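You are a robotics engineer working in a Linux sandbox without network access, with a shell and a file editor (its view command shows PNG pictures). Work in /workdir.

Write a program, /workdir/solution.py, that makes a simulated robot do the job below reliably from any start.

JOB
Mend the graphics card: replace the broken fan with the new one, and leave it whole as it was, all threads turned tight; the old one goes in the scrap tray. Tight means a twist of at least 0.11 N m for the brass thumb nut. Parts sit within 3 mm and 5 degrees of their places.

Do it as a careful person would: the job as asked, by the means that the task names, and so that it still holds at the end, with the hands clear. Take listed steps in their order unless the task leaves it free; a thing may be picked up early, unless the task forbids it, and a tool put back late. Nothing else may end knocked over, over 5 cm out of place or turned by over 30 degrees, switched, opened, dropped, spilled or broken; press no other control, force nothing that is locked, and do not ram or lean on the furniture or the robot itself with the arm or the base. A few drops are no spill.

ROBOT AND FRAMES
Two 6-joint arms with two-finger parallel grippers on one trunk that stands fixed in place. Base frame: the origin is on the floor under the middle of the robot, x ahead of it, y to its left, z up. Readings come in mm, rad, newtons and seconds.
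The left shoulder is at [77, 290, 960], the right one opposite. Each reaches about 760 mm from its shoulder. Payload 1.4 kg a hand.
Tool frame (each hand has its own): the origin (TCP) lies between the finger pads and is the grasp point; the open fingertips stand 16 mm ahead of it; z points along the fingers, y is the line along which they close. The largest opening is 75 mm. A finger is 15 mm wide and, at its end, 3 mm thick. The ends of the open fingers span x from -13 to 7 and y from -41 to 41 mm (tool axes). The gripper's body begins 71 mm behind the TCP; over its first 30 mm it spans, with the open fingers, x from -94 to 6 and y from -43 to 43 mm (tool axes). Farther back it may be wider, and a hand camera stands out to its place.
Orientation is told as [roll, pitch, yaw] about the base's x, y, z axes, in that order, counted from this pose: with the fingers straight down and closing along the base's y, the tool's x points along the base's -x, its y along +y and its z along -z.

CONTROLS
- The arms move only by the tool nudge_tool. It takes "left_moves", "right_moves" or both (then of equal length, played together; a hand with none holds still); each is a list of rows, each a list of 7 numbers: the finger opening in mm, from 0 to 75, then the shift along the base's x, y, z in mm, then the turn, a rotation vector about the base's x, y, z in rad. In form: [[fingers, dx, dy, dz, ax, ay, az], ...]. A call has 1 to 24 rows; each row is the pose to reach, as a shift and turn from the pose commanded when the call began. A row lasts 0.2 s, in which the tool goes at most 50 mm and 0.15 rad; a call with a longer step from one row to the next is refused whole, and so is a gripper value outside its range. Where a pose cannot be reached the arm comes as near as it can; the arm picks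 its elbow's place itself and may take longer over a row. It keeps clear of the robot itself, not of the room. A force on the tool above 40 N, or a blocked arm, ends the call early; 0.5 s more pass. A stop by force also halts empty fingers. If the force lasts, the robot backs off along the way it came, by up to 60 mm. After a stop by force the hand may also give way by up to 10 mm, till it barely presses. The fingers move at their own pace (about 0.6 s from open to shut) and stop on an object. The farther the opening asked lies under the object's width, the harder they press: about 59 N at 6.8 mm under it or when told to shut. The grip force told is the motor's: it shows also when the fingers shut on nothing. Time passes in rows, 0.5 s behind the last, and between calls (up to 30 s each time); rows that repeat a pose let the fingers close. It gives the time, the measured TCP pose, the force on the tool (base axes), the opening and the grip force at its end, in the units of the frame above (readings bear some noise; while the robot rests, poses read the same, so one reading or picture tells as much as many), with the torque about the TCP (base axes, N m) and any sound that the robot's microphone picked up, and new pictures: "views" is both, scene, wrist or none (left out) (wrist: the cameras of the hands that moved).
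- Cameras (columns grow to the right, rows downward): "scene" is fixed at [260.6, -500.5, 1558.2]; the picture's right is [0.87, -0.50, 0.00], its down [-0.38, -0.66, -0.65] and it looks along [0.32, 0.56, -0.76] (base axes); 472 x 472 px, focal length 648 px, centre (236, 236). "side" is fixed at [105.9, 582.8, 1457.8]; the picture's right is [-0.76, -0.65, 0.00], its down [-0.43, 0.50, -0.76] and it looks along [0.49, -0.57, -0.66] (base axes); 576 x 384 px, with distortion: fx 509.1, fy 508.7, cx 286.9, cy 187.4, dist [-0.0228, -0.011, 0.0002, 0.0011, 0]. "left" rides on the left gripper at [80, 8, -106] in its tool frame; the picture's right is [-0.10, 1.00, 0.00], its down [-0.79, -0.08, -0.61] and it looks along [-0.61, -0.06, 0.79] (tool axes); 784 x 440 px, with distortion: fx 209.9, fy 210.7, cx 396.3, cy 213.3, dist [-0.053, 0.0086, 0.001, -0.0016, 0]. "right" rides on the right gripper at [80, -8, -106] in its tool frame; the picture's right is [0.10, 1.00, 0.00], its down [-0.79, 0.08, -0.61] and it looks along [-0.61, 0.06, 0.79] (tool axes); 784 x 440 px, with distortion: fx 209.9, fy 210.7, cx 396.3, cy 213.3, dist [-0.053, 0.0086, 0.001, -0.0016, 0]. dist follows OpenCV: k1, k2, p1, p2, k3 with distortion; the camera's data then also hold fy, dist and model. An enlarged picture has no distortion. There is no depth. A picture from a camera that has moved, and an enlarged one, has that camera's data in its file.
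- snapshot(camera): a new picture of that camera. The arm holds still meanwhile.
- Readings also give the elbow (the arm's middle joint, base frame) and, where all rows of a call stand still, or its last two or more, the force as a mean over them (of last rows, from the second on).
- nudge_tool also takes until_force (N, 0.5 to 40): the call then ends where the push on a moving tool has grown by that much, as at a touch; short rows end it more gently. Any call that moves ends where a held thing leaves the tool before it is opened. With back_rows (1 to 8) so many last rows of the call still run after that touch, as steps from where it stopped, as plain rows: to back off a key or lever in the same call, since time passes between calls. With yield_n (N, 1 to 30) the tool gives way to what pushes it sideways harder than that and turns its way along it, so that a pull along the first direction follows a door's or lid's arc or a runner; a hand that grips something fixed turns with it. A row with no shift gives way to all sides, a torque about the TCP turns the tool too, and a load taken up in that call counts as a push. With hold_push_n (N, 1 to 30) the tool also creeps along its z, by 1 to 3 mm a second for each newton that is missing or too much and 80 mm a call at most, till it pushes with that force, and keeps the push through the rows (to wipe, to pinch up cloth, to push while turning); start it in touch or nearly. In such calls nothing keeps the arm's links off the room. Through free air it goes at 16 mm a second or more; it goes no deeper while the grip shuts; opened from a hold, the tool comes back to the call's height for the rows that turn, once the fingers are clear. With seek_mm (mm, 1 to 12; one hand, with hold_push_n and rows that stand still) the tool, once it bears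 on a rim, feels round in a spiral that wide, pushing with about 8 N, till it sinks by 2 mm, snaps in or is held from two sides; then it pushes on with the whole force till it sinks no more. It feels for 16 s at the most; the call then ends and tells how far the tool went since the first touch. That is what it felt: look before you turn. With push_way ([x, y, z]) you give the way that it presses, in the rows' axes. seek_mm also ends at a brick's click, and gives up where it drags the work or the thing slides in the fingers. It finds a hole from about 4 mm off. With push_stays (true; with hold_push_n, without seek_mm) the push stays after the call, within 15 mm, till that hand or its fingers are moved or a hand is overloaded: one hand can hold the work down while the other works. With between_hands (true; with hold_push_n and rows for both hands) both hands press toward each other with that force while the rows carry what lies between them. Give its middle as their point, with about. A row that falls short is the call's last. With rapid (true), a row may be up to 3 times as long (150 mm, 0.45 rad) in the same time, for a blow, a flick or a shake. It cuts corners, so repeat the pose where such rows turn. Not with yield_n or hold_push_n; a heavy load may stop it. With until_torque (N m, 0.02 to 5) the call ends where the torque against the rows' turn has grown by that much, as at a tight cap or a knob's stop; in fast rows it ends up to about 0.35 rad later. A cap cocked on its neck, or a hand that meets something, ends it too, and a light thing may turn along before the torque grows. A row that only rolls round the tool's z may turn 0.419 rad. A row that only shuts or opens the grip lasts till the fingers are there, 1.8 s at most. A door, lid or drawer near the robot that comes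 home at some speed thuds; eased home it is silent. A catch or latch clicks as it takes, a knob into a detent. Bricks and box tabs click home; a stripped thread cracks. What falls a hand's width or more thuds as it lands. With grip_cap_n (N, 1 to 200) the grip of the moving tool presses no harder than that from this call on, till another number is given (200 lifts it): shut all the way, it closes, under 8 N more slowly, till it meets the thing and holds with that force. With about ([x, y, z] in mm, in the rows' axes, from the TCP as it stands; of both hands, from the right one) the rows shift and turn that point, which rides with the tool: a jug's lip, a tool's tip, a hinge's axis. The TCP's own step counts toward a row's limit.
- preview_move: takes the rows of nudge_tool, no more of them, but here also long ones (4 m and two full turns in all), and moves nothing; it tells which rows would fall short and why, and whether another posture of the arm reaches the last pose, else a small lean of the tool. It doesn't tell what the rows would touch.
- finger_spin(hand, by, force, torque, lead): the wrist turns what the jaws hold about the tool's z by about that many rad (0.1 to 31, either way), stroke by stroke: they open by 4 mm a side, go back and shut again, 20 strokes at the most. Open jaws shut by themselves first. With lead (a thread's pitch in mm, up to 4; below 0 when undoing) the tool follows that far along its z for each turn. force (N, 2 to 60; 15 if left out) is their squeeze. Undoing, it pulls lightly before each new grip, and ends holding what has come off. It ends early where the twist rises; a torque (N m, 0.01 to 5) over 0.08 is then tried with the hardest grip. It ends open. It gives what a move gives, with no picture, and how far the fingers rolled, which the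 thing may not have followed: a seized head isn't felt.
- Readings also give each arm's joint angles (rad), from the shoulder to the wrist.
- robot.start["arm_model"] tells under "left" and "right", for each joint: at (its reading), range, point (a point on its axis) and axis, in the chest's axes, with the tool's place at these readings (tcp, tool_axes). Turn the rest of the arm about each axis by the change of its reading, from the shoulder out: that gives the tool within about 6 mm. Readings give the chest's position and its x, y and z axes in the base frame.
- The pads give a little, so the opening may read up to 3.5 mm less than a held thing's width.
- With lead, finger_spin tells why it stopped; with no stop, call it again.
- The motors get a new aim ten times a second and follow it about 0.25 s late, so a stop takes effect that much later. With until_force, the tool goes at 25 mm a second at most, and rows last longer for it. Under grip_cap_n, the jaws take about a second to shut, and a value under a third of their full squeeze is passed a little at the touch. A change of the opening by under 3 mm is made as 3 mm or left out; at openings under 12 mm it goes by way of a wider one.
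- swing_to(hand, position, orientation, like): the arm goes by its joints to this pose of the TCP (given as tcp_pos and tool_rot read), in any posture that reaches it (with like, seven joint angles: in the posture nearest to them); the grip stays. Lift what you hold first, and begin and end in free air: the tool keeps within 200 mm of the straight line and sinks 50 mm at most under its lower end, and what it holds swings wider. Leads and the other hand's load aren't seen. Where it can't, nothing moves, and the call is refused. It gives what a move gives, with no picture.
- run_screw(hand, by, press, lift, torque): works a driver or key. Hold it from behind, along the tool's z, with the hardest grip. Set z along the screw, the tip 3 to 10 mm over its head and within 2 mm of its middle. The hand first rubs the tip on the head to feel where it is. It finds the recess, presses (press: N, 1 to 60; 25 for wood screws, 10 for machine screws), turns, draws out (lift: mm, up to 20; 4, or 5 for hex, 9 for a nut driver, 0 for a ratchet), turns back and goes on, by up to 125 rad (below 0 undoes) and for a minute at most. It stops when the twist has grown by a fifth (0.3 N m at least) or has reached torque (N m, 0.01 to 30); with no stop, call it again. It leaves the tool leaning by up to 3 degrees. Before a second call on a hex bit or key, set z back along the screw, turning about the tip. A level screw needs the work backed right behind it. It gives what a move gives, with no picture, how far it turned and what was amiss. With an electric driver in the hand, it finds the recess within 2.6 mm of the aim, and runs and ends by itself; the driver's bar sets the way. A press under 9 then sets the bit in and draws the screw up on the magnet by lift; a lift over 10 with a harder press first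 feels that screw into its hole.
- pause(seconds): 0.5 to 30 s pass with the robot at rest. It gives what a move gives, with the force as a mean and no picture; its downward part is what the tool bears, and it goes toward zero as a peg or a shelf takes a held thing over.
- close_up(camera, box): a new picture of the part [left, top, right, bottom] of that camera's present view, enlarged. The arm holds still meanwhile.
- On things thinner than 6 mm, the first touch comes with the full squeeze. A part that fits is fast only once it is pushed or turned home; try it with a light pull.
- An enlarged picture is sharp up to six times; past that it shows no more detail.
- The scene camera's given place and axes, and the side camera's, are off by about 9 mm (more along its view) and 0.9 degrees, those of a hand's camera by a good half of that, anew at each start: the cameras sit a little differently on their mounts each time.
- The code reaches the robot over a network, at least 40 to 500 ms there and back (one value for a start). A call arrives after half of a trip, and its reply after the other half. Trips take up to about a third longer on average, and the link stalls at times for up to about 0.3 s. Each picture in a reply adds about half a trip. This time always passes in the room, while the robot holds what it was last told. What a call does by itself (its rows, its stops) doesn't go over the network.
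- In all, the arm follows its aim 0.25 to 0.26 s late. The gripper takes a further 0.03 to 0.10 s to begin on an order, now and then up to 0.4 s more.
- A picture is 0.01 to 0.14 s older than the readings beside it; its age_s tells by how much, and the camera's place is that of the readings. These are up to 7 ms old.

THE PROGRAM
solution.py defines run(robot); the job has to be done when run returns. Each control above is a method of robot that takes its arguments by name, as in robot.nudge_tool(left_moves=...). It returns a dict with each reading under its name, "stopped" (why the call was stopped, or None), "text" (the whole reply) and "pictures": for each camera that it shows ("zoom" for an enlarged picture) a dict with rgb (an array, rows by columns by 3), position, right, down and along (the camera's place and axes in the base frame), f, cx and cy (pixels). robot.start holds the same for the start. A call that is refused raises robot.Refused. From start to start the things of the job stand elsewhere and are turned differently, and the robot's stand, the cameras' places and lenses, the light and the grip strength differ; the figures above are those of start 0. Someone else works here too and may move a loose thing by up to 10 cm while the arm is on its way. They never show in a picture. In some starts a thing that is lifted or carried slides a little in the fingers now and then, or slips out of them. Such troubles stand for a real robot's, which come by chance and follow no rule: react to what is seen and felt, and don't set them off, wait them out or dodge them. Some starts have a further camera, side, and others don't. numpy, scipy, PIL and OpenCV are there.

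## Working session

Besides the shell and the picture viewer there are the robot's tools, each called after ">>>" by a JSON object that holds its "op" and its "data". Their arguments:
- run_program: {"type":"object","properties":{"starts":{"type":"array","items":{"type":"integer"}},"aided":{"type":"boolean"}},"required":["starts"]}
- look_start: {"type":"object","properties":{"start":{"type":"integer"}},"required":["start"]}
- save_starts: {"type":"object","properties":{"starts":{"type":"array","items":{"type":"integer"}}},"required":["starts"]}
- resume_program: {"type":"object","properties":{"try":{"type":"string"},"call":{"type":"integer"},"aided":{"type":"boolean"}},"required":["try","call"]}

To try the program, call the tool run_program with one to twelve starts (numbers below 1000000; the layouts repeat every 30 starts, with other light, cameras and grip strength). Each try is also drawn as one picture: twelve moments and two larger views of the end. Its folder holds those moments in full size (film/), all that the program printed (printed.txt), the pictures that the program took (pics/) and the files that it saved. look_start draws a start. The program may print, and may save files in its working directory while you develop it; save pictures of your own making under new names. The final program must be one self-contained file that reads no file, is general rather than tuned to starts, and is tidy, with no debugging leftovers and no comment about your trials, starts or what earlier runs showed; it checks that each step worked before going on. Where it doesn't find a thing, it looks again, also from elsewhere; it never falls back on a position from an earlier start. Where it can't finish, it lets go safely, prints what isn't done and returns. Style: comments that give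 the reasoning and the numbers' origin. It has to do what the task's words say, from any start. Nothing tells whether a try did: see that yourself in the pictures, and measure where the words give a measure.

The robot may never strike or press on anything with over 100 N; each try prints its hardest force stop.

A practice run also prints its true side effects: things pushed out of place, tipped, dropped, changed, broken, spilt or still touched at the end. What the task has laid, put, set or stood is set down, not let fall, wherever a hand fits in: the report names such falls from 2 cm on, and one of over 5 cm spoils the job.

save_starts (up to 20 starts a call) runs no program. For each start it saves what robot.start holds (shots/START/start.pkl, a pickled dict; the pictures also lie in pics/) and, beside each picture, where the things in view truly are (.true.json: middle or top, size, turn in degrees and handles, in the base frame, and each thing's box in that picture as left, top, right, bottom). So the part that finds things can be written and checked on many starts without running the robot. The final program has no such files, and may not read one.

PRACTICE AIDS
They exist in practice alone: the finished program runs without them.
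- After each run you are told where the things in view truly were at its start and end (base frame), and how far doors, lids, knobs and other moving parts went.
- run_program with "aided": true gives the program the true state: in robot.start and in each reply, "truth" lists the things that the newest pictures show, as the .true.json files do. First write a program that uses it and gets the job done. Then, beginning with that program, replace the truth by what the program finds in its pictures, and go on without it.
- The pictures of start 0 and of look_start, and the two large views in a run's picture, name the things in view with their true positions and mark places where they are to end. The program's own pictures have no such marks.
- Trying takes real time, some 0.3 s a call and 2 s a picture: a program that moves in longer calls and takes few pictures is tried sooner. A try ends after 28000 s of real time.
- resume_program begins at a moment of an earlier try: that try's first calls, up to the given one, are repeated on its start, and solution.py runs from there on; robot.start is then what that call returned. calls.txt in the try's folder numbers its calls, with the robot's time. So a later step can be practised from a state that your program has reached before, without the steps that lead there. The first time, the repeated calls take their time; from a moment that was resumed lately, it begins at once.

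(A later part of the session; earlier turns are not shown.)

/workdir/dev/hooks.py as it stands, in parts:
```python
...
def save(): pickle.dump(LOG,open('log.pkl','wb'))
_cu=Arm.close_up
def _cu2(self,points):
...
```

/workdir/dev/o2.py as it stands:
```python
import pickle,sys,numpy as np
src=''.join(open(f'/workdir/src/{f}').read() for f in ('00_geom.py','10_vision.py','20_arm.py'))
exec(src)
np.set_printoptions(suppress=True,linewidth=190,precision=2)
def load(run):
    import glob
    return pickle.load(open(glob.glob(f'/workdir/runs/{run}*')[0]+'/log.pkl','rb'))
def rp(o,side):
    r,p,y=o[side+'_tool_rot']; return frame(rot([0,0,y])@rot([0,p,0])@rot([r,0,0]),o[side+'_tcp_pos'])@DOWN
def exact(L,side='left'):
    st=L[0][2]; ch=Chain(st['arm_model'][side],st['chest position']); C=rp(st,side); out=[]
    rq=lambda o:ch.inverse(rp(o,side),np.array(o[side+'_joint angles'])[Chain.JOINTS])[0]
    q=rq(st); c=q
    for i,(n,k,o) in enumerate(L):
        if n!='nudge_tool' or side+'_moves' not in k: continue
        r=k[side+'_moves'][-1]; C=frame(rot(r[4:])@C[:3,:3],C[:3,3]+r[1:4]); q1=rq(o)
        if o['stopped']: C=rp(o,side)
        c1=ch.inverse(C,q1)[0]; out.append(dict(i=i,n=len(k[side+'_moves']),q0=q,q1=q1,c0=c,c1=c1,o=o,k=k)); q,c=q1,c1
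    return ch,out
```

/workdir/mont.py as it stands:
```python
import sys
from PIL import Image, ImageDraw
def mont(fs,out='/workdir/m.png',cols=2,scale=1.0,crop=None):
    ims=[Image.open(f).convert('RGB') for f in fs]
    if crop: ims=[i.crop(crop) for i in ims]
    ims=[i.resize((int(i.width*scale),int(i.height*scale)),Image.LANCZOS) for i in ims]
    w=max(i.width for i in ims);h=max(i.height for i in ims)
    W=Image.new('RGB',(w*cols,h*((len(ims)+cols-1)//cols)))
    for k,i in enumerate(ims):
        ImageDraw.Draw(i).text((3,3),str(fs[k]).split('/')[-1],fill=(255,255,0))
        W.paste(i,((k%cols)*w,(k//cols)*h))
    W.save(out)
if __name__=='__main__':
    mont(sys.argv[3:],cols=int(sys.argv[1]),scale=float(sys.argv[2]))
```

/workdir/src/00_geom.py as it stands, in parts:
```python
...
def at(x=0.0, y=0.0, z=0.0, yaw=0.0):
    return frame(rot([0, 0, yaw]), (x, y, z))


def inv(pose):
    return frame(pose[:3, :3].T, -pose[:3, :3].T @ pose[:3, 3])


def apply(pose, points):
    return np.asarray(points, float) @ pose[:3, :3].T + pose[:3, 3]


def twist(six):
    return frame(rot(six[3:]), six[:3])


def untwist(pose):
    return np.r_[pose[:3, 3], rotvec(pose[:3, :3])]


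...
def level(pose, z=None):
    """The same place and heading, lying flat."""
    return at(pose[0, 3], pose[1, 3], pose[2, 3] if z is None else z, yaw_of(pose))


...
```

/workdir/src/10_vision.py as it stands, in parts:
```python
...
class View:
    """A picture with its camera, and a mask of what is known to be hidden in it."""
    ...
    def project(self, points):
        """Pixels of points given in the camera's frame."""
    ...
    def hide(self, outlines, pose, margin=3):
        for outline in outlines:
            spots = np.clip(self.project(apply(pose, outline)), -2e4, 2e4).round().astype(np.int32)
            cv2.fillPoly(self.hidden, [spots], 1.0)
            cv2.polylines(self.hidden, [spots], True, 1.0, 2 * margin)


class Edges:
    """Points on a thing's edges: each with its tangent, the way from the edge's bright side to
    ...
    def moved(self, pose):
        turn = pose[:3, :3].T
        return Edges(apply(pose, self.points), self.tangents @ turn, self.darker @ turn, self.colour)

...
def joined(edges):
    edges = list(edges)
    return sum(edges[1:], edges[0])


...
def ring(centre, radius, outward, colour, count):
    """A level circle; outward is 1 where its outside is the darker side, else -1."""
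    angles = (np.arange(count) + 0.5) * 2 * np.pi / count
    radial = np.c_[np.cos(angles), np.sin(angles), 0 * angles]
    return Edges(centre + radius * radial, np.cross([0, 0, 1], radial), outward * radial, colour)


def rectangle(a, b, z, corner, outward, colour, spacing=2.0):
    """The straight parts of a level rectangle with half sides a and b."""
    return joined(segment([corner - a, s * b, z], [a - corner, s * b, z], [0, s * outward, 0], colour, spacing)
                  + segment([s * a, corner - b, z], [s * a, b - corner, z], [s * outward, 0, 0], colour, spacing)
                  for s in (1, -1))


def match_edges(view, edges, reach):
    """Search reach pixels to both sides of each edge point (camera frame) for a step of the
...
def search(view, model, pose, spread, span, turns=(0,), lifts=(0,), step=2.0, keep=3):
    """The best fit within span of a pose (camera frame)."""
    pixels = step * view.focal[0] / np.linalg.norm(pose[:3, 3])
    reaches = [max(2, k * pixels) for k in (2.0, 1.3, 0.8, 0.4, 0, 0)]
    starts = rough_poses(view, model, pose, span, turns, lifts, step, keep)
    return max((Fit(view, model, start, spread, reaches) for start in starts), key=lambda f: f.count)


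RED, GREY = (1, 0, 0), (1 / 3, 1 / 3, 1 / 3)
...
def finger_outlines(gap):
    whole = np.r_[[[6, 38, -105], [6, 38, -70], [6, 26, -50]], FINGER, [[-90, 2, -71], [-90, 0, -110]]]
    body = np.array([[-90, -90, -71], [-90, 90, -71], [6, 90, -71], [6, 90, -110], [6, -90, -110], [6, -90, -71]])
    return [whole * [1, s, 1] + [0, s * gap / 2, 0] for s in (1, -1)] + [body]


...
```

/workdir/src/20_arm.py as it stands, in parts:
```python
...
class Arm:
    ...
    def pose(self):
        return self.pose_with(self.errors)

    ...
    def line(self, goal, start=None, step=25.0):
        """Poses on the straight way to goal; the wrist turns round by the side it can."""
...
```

View /workdir/m.png

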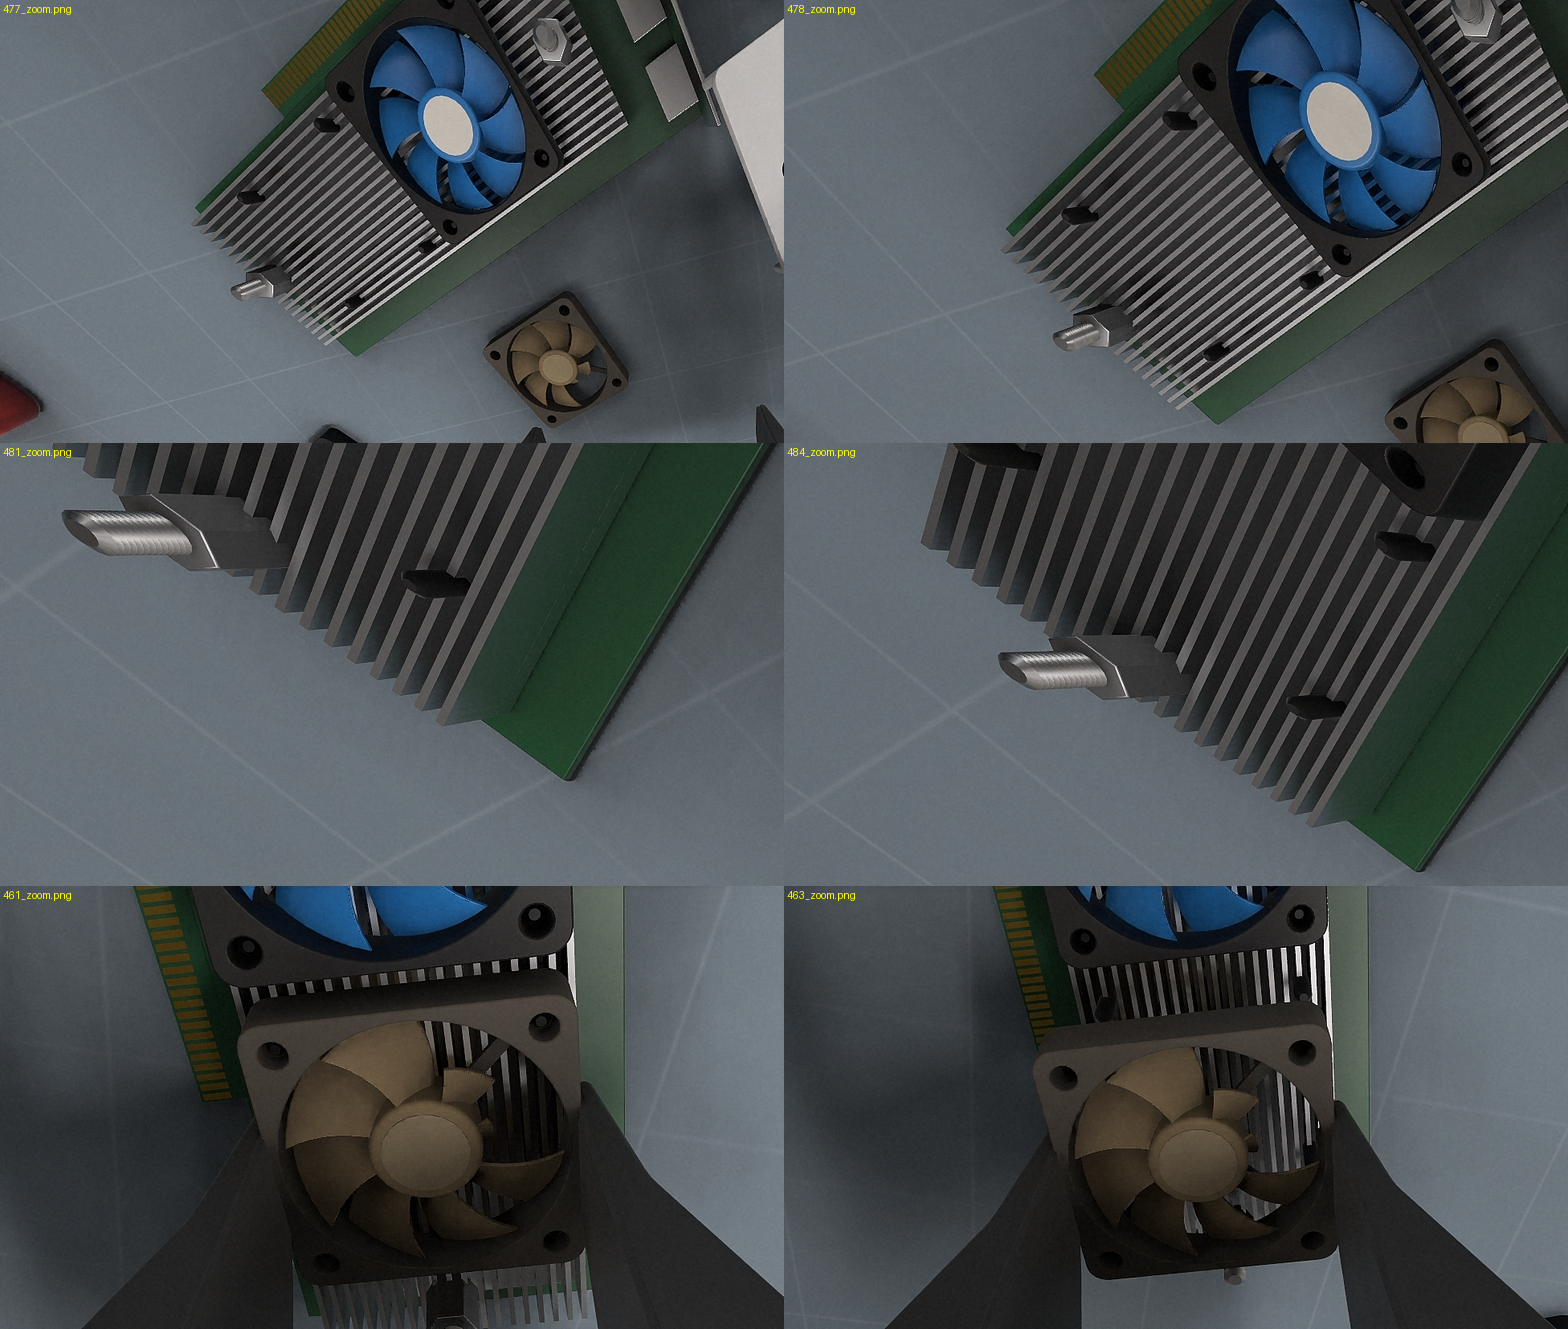

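```bash
cd /workdir; python3 - <<'E'
exec(open('/workdir/dev/o2.py').read())
L=load('014')
import os
names=sorted(f for f in os.listdir('runs/014_start14/pics') if f.endswith('zoom.png'))
idx=[i for i,l in enumerate(L) if l[0]=='close_up']
print([(n[:3],i) for n,i in zip(names,idx)][15:])
from PIL import Image
import mont
sel=[399,402,405,408,431,439]
sel=[min(idx,key=lambda j:abs(j-i)) for i in sel]; print(sel)
mont.mont(['runs/014_start14/pics/'+names[idx.index(i)] for i in sel],cols=2)
E
```

```text
[('171', 145), ('188', 160), ('204', 174), ('215', 184), ('217', 186), ('223', 192), ('228', 196), ('230', 198), ('246', 213), ('259', 225), ('273', 238), ('287', 251), ('301', 264), ('319', 281), ('337', 298), ('350', 310), ('364', 323), ('378', 337), ('394', 352), ('404', 361), ('406', 363), ('412', 369), ('415', 372), ('416', 373), ('417', 374), ('419', 376), ('420', 377), ('421', 378), ('425', 381), ('428', 384), ('432', 388), ('434', 390), ('443', 399), ('444', 400), ('447', 402), ('448', 403), ('450', 405), ('451', 406), ('453', 408), ('454', 409), ('461', 416), ('463', 418), ('474', 428), ('477', 431), ('478', 432), ('480', 434), ('481', 435), ('483', 437), ('484', 438), ('486', 440), ('487', 441)]
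[399, 402, 405, 408, 431, 438]
```

View /workdir/m.png

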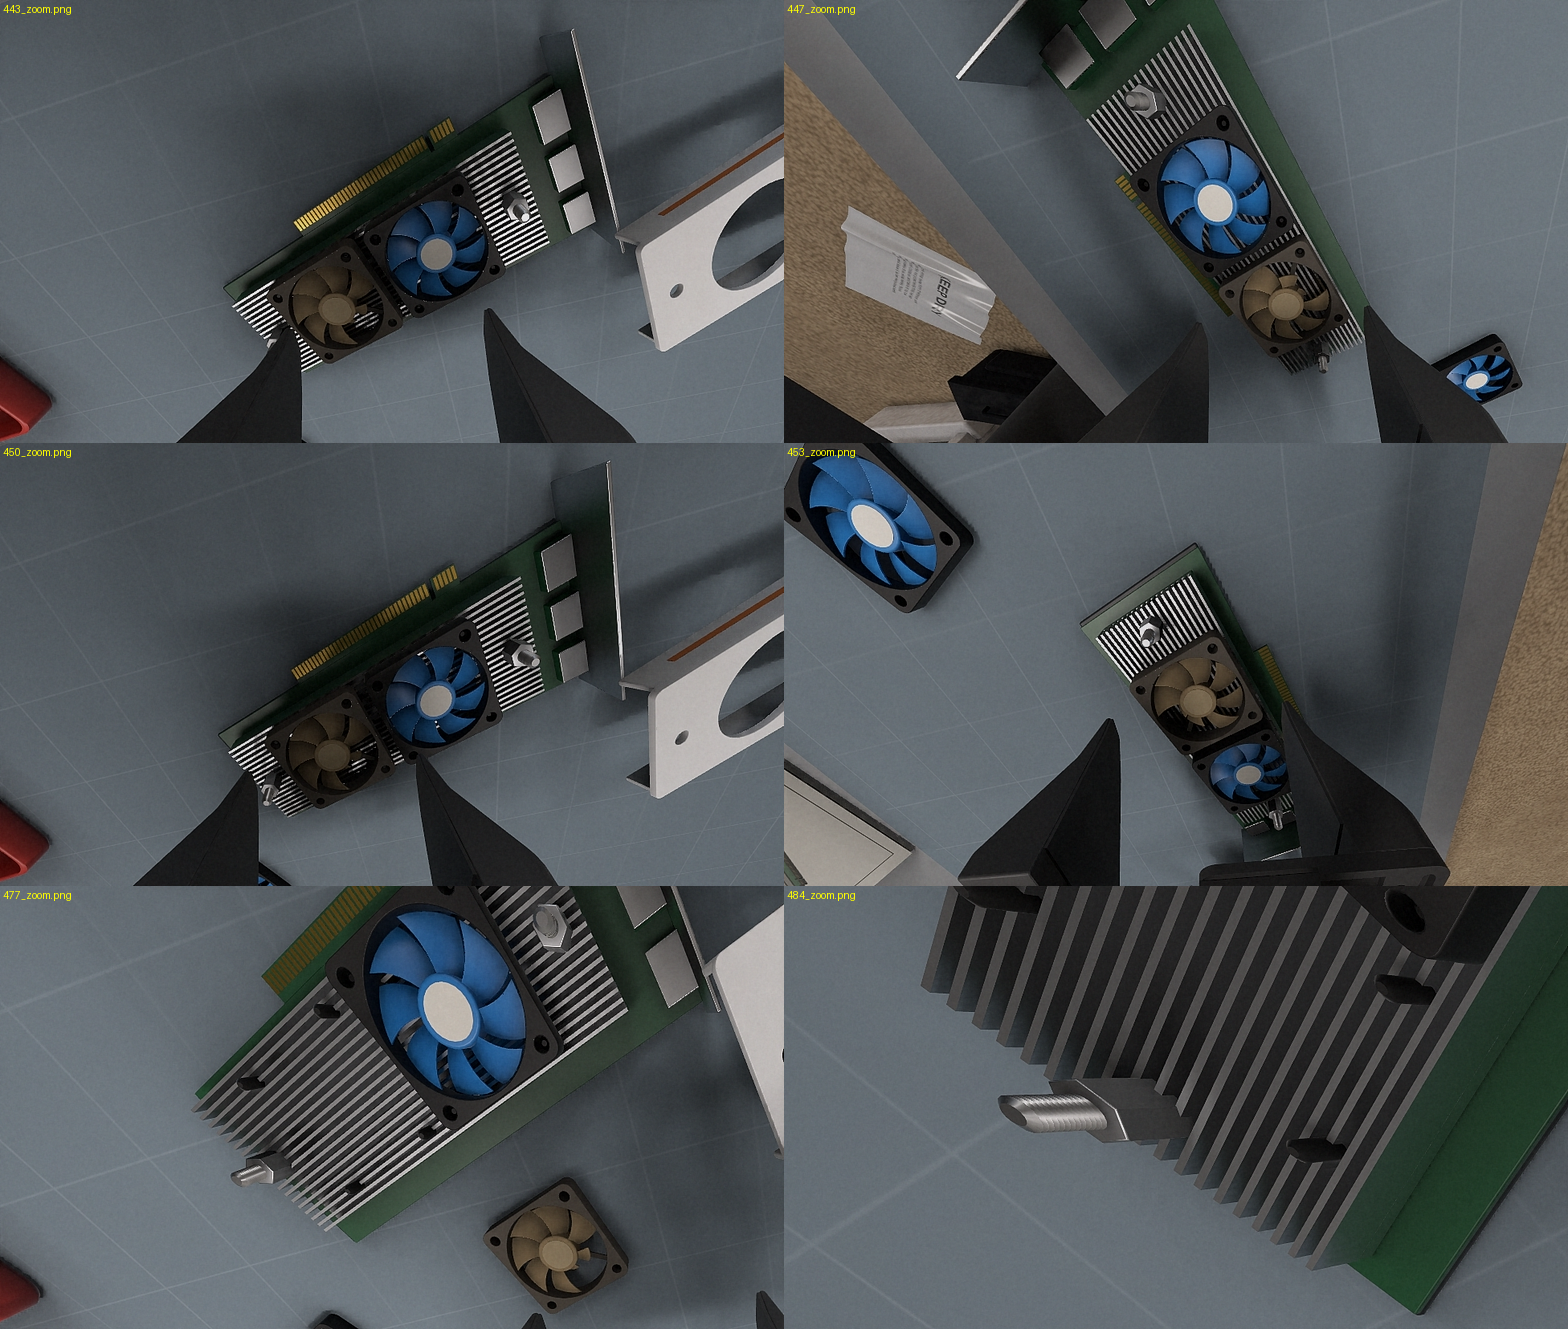

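```bash
cd /workdir; cat >> dev/o2.py <<'E'
from PIL import Image, ImageDraw
def view(L,i,hide=True):
    n,k,o=L[i]; v=View(o['pictures']['zoom']); v.pose=k['pose']
    if hide: v.hide(finger_outlines(k['gap']),inv(k['X']))
    v.k=k; v.truth=o.get('truth'); return v
def ortho(v,T,z,ur,vr,s=6,grid=10,gain=1.5):
    """T: thing->camera"""
    u,w=np.meshgrid(np.arange(ur[0],ur[1],1/s),np.arange(vr[1],vr[0],-1/s))
    P=apply(T,np.stack([u,w,0*u+z],-1)); im=cv2.remap(v.rgb,v.project(P).astype(np.float32),None,cv2.INTER_CUBIC)
    im=Image.fromarray((255*np.clip(im/255*gain,0,1)**.8).astype(np.uint8)); d=ImageDraw.Draw(im)
    for x in range(int(np.ceil(ur[0]/grid))*grid,ur[1],grid):
        d.text(((x-ur[0])*s-6,0),str(x),fill=(255,255,0))
        for y in range(int(np.ceil(vr[0]/grid))*grid,vr[1],grid):
            px,py=(x-ur[0])*s,(vr[1]-y)*s; d.line([px-2,py,px+2,py],fill=(255,0,255)); d.line([px,py-2,px,py+2],fill=(255,0,255))
    for y in range(int(np.ceil(vr[0]/grid))*grid,vr[1],grid): d.text((0,(vr[1]-y)*s-5),str(y),fill=(255,255,0))
    return im
def overlay(v,fits,gain=1.4,scale=1):
    im=Image.fromarray((255*np.clip(v.rgb/255*gain,0,1)**.8).astype(np.uint8))
    if scale!=1: im=im.resize((int(im.width*scale),int(im.height*scale)),Image.LANCZOS)
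    d=ImageDraw.Draw(im)
    for f in fits:
        sp=(v.project(apply(f.pose,f.edges.points))+.5)*scale-.5
        for p,a,s in zip(sp,f.agreed,f.shown):
            if s: d.ellipse([p[0]-1,p[1]-1,p[0]+1,p[1]+1],fill=(0,255,0) if a else (255,0,0))
    return im
def sheet(ims,cols,out='/workdir/m.png',scale=1):
    if scale!=1: ims=[i.resize((int(i.width*scale),int(i.height*scale)),Image.LANCZOS) for i in ims]
    w=max(i.width for i in ims);h=max(i.height for i in ims); S=Image.new('RGB',(w*cols,h*-(-len(ims)//cols)))
    for k,i in enumerate(ims): S.paste(i,((k%cols)*w,(k//cols)*h))
    S.save(out)
def show(six): return (np.array(six)*[1,1,1,57.3,57.3,57.3]).round(2)
E
python3 - <<'E'
exec(open('/workdir/dev/o2.py').read())
L=load('014'); k=L[388][1]; W=level(k['pose']@k['fits'][0],772); print(W)
ims=[]
for i,z in((399,-3),(399,-13),(399,-28)):
    v=view(L,i); ims.append(ortho(v,inv(v.pose)@W,z,(-112,95),(-45,52),s=6))
sheet(ims,1)
E
```

```text
[[  0.29   0.96   0.   395.18]
 [ -0.96   0.29   0.   255.05]
 [  0.     0.     1.   772.  ]
 [  0.     0.     0.     1.  ]]
```

View /workdir/m.png

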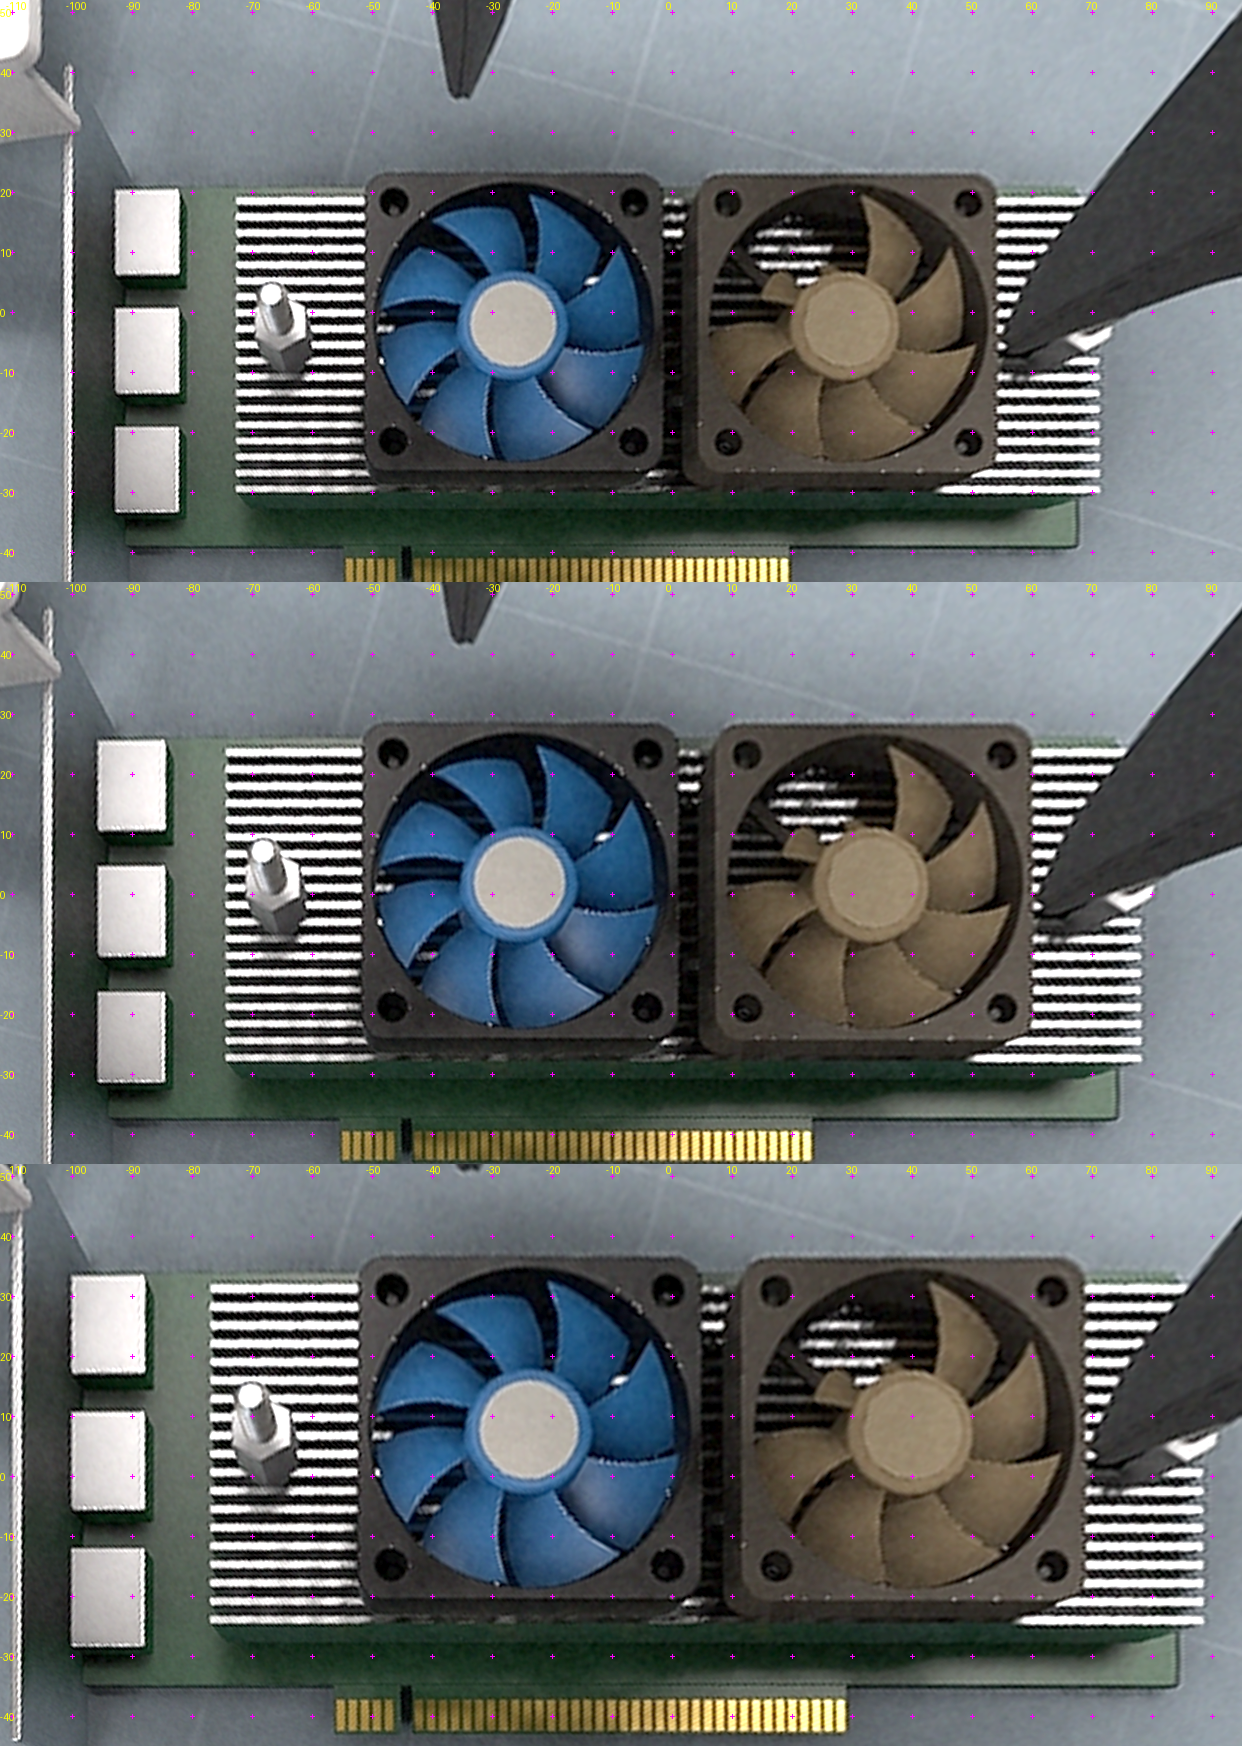

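```bash
cd /workdir; cat >> dev/o2.py <<'E'
from scipy.optimize import least_squares
def bundle(views,poses,model,p,free,reaches=(5,3,2,2),fixpose=False,spread=(20,20,20,.1,.1,.1)):
    """model(p,eye,k)->Edges ; point count must not depend on p"""
    p=dict(p)
    for reach in reaches:
        data=[]
        for k,(v,T) in enumerate(zip(views,poses)):
            eye=inv(T)[:3,3]; n,f,g,s=match_edges(v,model(p,eye,k).moved(T),reach); data.append((eye,n,f,g))
        def res(x):
            q=dict(p); q.update({a:p[a]+x[i] for i,a in enumerate(free)}); r=[x[:len(free)]*.02]
            for k,(v,T,(eye,n,f,g)) in enumerate(zip(views,poses,data)):
                d=x[len(free)+6*k:][:6]; r.append(d/np.array(spread)*.3)
                r.append(np.sum((v.project(apply(T@twist(d),model(q,eye,k).points))-f)*n,1)[g])
            return np.concatenate(r)
        s=least_squares(res,np.zeros(len(free)+6*len(views)),loss='cauchy',f_scale=max(.4,reach/5),x_scale=np.r_[[1]*len(free),[1,1,1,.01,.01,.01]*len(views)],max_nfev=12)
        p.update({a:p[a]+s.x[i] for i,a in enumerate(free)}); poses=[T@twist(s.x[len(free)+6*k:][:6]) for k,T in enumerate(poses)]
    sd=np.sqrt(np.diag(np.linalg.inv(s.jac.T@s.jac)))*.4
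    print('median res',np.median(abs(s.fun)).round(2),{a:f'{p[a]:.2f}~{sd[i]:.2f}' for i,a in enumerate(free)}); return p,poses
def seg(a,b,darker,colour,n):
    a,b=np.array(a,float),np.array(b,float); return Edges(a+np.outer((np.arange(n)+.5)/n,b-a),(b-a)/np.linalg.norm(b-a),darker,colour)
BLUE=(0,0,1)
E
cat > dev/g1.py <<'E'
exec(open('/workdir/dev/o2.py').read())
L=load('014'); k=L[388][1]; W=level(k['pose']@k['fits'][0],772)@at(1.3,-1.6)
p0=dict(lr=7.3,lz=-3.3,hr=2.25,br=23.5,hp=20)
def fan(p,u,blue=True):
    E=joined(ring([u+a*p['hp'],b*p['hp'],-3],p['hr'],-1,GREY,10) for a in(1,-1) for b in(1,-1))
    return E+ring([u,0,p['lz']],p['lr'],1,RED,32)+ring([u,0,-3],p['br'],-1,RED,48) if blue else E
I=[399,402,405,408,400,403,406,409]; V=[view(L,i) for i in I]
m=lambda p,eye,k:fan(p,-28)+fan(p,28,False)
F=[search(v,lambda e:m(p0,e,0),inv(v.pose)@W,(5,5,5,.02,.02,.03),4,step=1) for v in V]
for v,f in zip(V,F): print(show(untwist(inv(W)@v.pose@f.pose)),f.count,round(f.share,2))
p,P=bundle(V,[f.pose for f in F],m,p0,['lr','lz','hr','br','hp'],(3,2,2))
pickle.dump((I,P),open('/tmp/P.pkl','wb'))
sheet([ortho(V[k],P[k],z,(-112,95),(-48,48),s=6) for k,z in((2,-28),(1,-28),(3,-28))],1)
E
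python3 dev/g1.py
```

```text
[ 0.29  0.13 -0.67 -0.15 -0.17 -0.14] 153 0.96
[-0.84  0.43 -0.98 -0.23 -0.4   0.03] 160 1.0
[-0.44  1.81 -0.82  0.14 -0.27 -0.14] 145 0.93
[-1.97  1.54 -0.65 -0.02 -0.36 -0.21] 129 0.91
[ 0.24  0.17 -0.54 -0.03 -0.05 -0.16] 110 0.85
[-0.95  0.49 -0.65 -0.38 -0.35  0.03] 93 0.92
[-0.49  1.89 -0.65  0.04 -0.22 -0.24] 92 0.78
[-1.94  1.55 -0.52 -0.12 -0.34 -0.31] 81 0.88
median res 0.12 {'lr': '7.20~0.01', 'lz': '-3.57~0.04', 'hr': '2.31~0.01', 'br': '23.50~0.02', 'hp': '20.10~0.01'}
```

View /workdir/m.png

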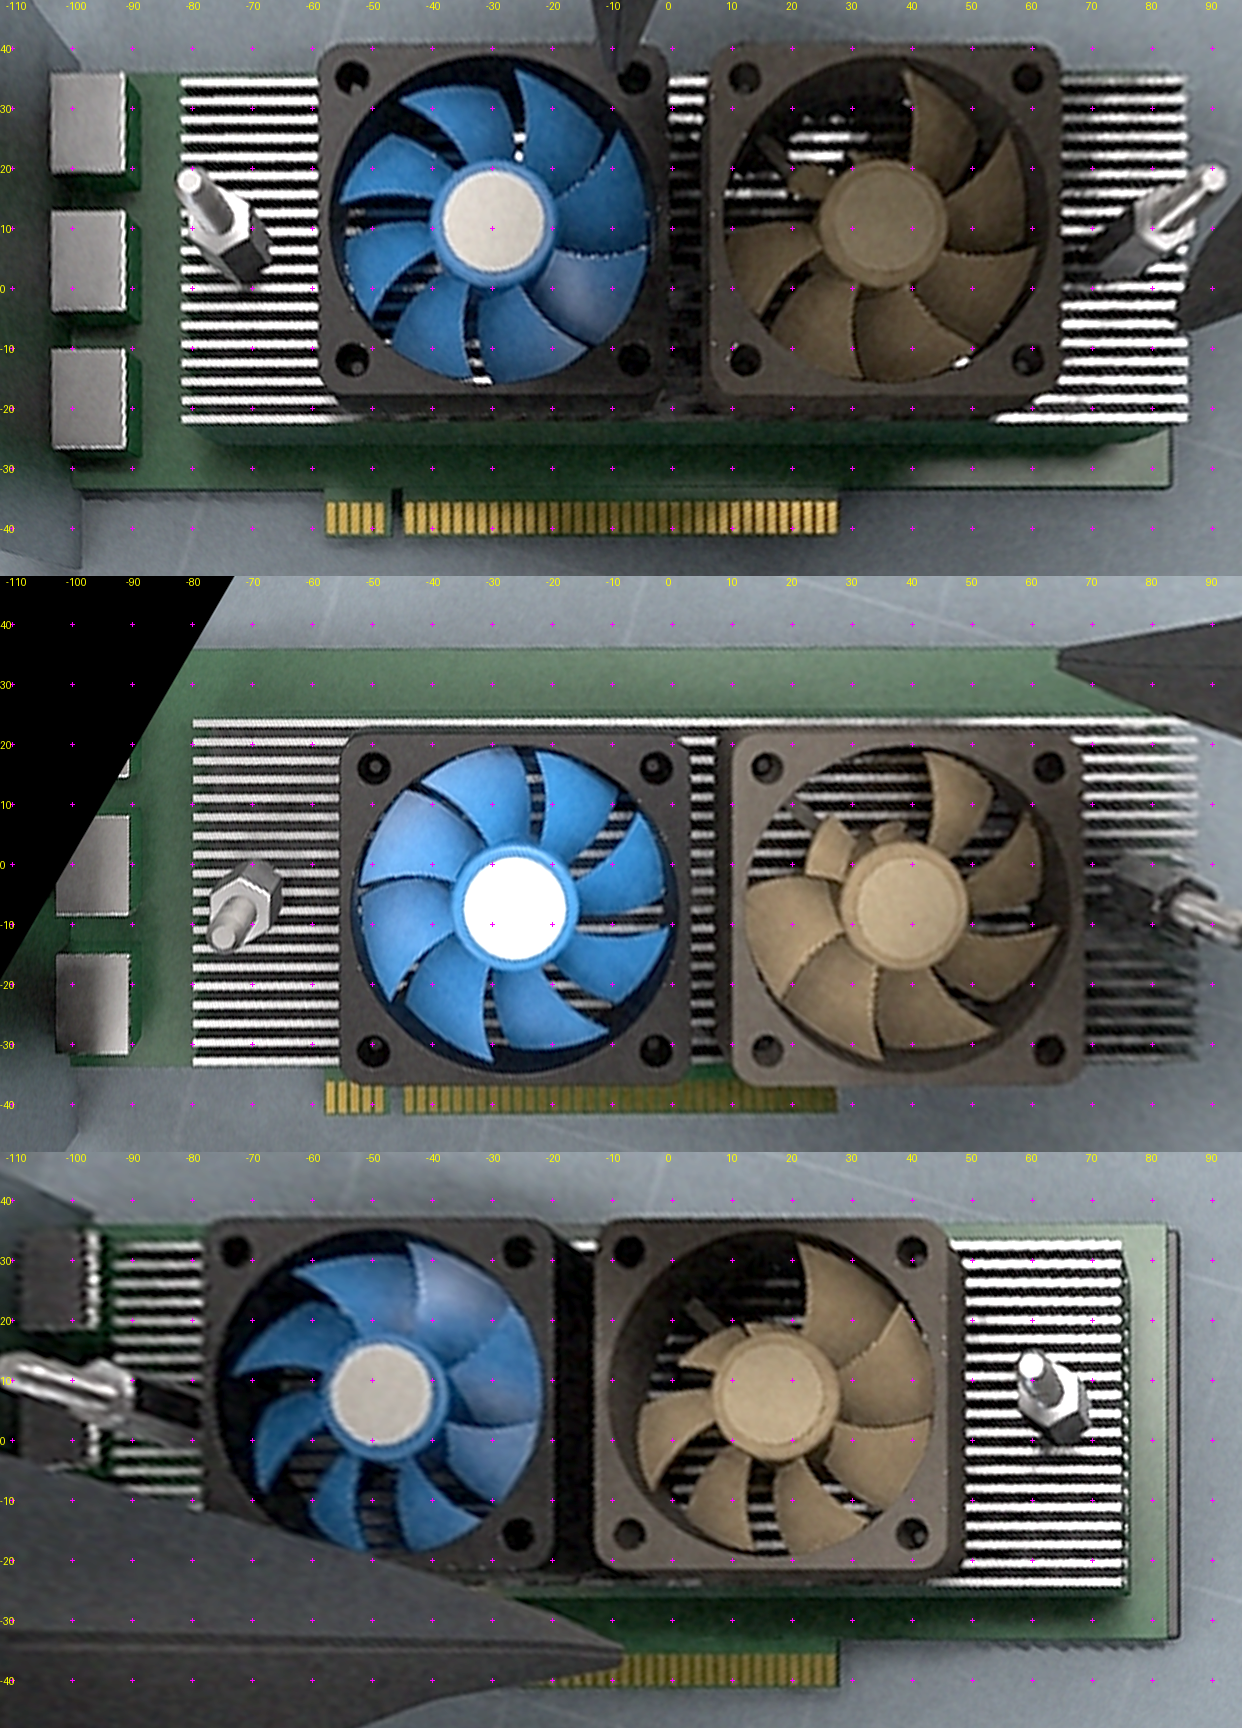

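```bash
cd /workdir; cat > dev/g2.py <<'E'
exec(open('/workdir/dev/o2.py').read())
L=load('014'); I,P=pickle.load(open('/tmp/P.pkl','rb'))
def blocked(eye,points,low,high):
    way=eye-points; way[abs(way)<1e-9]=1e-9
    a,b=(np.array(low)-points)/way,(np.array(high)-points)/way
    return np.maximum(np.minimum(a,b).max(1),0)<np.minimum(np.maximum(a,b).min(1),1)
p0=dict(lr=7.2,lz=-3.57,hr=2.3,br=23.5,hp=20.,fu=28,fz=-3,zp=-28,pa=-33.3,pb=36,pc=82.5,gi=-35.7,go=-41.2,g0=-57.5,g1=27.5,fe=75,fw=25.5,ft=.6,zf=-13,q0=-99,q1=-86.5,zq=-22,qa=-21,qb=1,qc=23,qw=7.5)
GREEN=(0,-1,1)
def fan(p,u,blue=True):
    E=joined(ring([u+a*p['hp'],b*p['hp'],p['fz']],p['hr'],-1,GREY,10) for a in(1,-1) for b in(1,-1))
    return E+ring([u,0,p['lz']],p['lr'],1,RED,32)+ring([u,0,p['fz']],p['br'],-1,RED,48) if blue else E
def board(p):
    z=p['zp']
    return (seg([-95,p['pb'],z],[80,p['pb'],z],[0,-1,0],GREEN,50)+seg([31,p['pa'],z],[80,p['pa'],z],[0,1,0],GREEN,16)+seg([-95,p['pa'],z],[-61,p['pa'],z],[0,1,0],GREEN,12)
      +seg([p['pc'],-31,z],[p['pc'],34,z],[-1,0,0],GREEN,24)+seg([-43,p['gi'],z],[27,p['gi'],z],[0,1,0],RED,30)+seg([-43,p['go'],z],[27,p['go'],z],[0,1,0],(-1,0,1),30)
      +seg([p['g0'],-36.5,z],[p['g0'],-40.5,z],[1,0,0],(-1,0,1),3)+seg([p['g1'],-36.5,z],[p['g1'],-40.5,z],[-1,0,0],(-1,0,1),3))
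def fins(p):
    vs=np.linspace(-p['fw'],p['fw'],18); z=p['zf']
    return joined(Edges([[s*p['fe'],v,z] for v in vs],[0,1,0],[s,0,0],RED)+joined(Edges([[s*72,v+t*p['ft'],z] for v in vs if abs(v)>7],[1,0,0],[0,t,0],RED) for t in(1,-1)) for s in(1,-1))
def ports(p):
    z=p['zq']
    return joined(seg([p['q1'],c-6,z],[p['q1'],c+6,z],[1,0,0],RED,6)+joined(seg([-96,c+t*p['qw'],z],[-88,c+t*p['qw'],z],[0,t,0],RED,4) for t in(1,-1)) for c in(p['qa'],p['qb'],p['qc']))
def shroud_model(eye):
    E=rectangle(79,29.5,0,5,1,RED)
    return E[np.sum((eye-E.points)*E.darker,1)<0]+ring([28,0,0],22.5,-1,RED,64)+ring([-28,0,0],22.5,-1,RED,64)
def full(p,k):
    return board(p)+ring([-p['fu'],0,p['lz']],p['lr'],1,RED,32) if k>=len(I) else fan(p,-p['fu'])+fan(p,p['fu'],False)+board(p)+fins(p)+ports(p)
def m(p,eye,k):
    E0=full(p0,k); E=full(p,k)
    if k>=len(I): return E[~blocked(eye,E0.points,(-79,-29.5,-19),(79,29.5,0))|(E0.points[:,2]>-10)]+shroud_model(eye)
    return E[~(blocked(eye,E0.points,(-53,-25,-13),(53,25,-3.7))|blocked(eye,E0.points,(-74.5,-26,-28),(74.5,26,-13.2)))]
J=[i for i,l in enumerate(L[:60]) if l[0]=='close_up' and l[1].get('fits')][:6]
V=[view(L,i) for i in I+J]; P=P+[L[i][1]['fits'][0] for i in J]
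p,P=bundle(V,P,m,p0,['zp','pa','pb','pc','gi','go','g0','g1','fe','q1','zq','qa','qb','qc','qw'],(8,5,3))
p,P=bundle(V,P,m,p,[a for a in p0 if a not in('q0','hp')],(3,2,2))
pickle.dump((I+J,P,p),open('/tmp/P2.pkl','wb'))
sheet([ortho(V[k],P[k],z,(c-12,c+12),(-12,12),s=16,grid=5) for z in(8,-2) for k,c in((2,-67),(1,-67),(2,67),(3,67))],4)
E
python3 dev/g2.py
```

```text
median res 0.12 {'zp': '-27.91~0.05', 'pa': '-33.11~0.03', 'pb': '36.09~0.02', 'pc': '82.29~0.03', 'gi': '-35.54~0.02', 'go': '-40.69~0.02', 'g0': '-57.64~0.05', 'g1': '27.05~0.04', 'fe': '76.27~0.02', 'q1': '-88.32~0.05', 'zq': '-21.11~0.10', 'qa': '-20.22~0.04', 'qb': '1.87~0.05', 'qc': '23.91~0.08', 'qw': '7.96~0.02'}
median res 0.11 {'lr': '7.18~0.01', 'lz': '-3.72~0.04', 'hr': '2.29~0.01', 'br': '23.46~0.02', 'fu': '27.92~0.01', 'fz': '-3.19~0.05', 'zp': '-27.92~0.07', 'pa': '-33.09~0.03', 'pb': '36.07~0.02', 'pc': '82.25~0.04', 'gi': '-35.49~0.02', 'go': '-40.64~0.02', 'g0': '-57.58~0.05', 'g1': '27.03~0.04', 'fe': '76.18~0.03', 'fw': '25.85~0.03', 'ft': '0.62~0.02', 'zf': '-13.01~0.07', 'q1': '-88.23~0.06', 'zq': '-21.20~0.12', 'qa': '-20.20~0.05', 'qb': '1.88~0.06', 'qc': '23.95~0.09', 'qw': '7.97~0.03'}
```

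View /workdir/m.png

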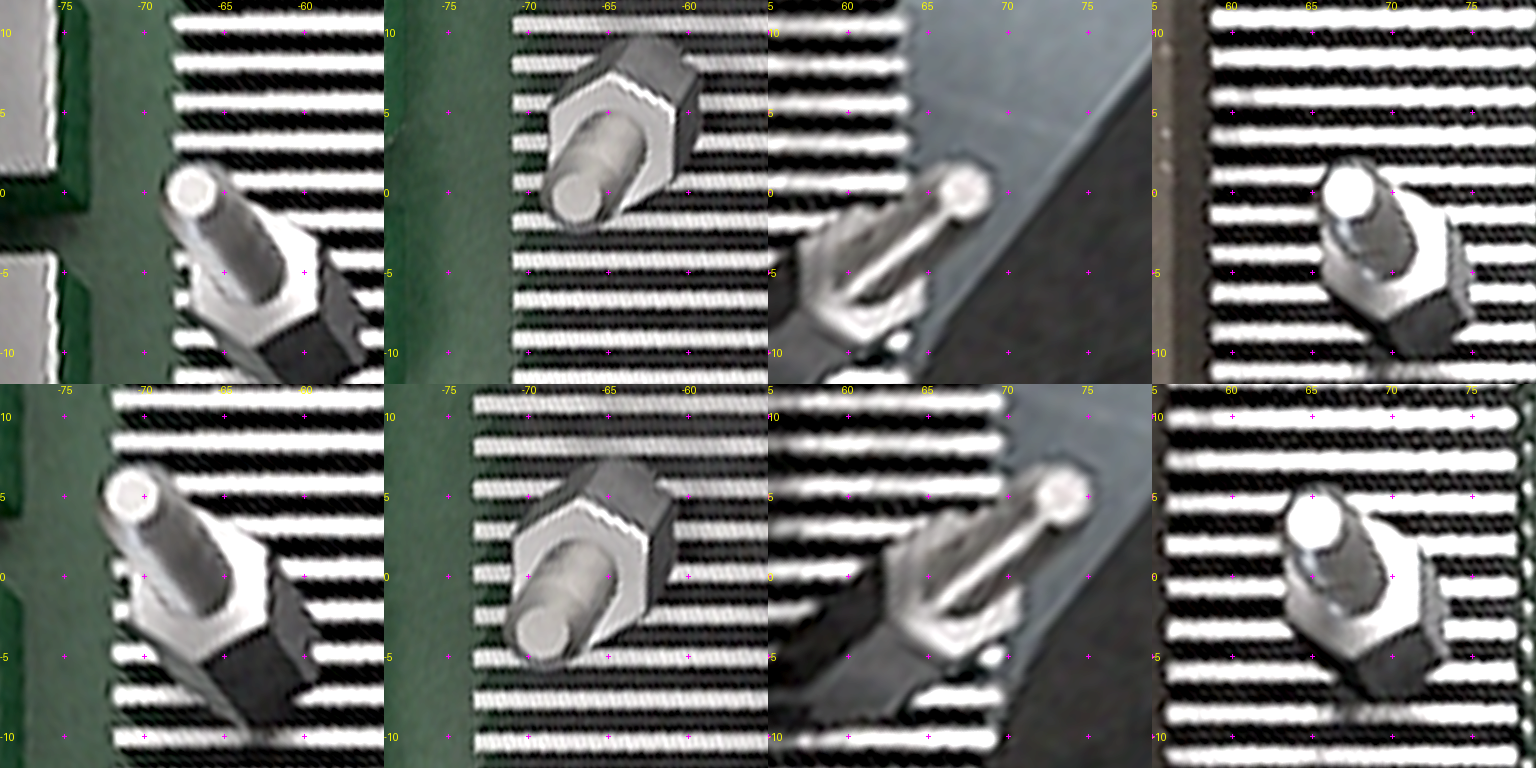

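```bash
cd /workdir; python3 - <<'E'
exec(open('/workdir/dev/o2.py').read())
L=load('014')
sheet([overlay(view(L,i),[]) for i in(184,186,192,363,373,376)],2)
E
```

```text
(no output)
```

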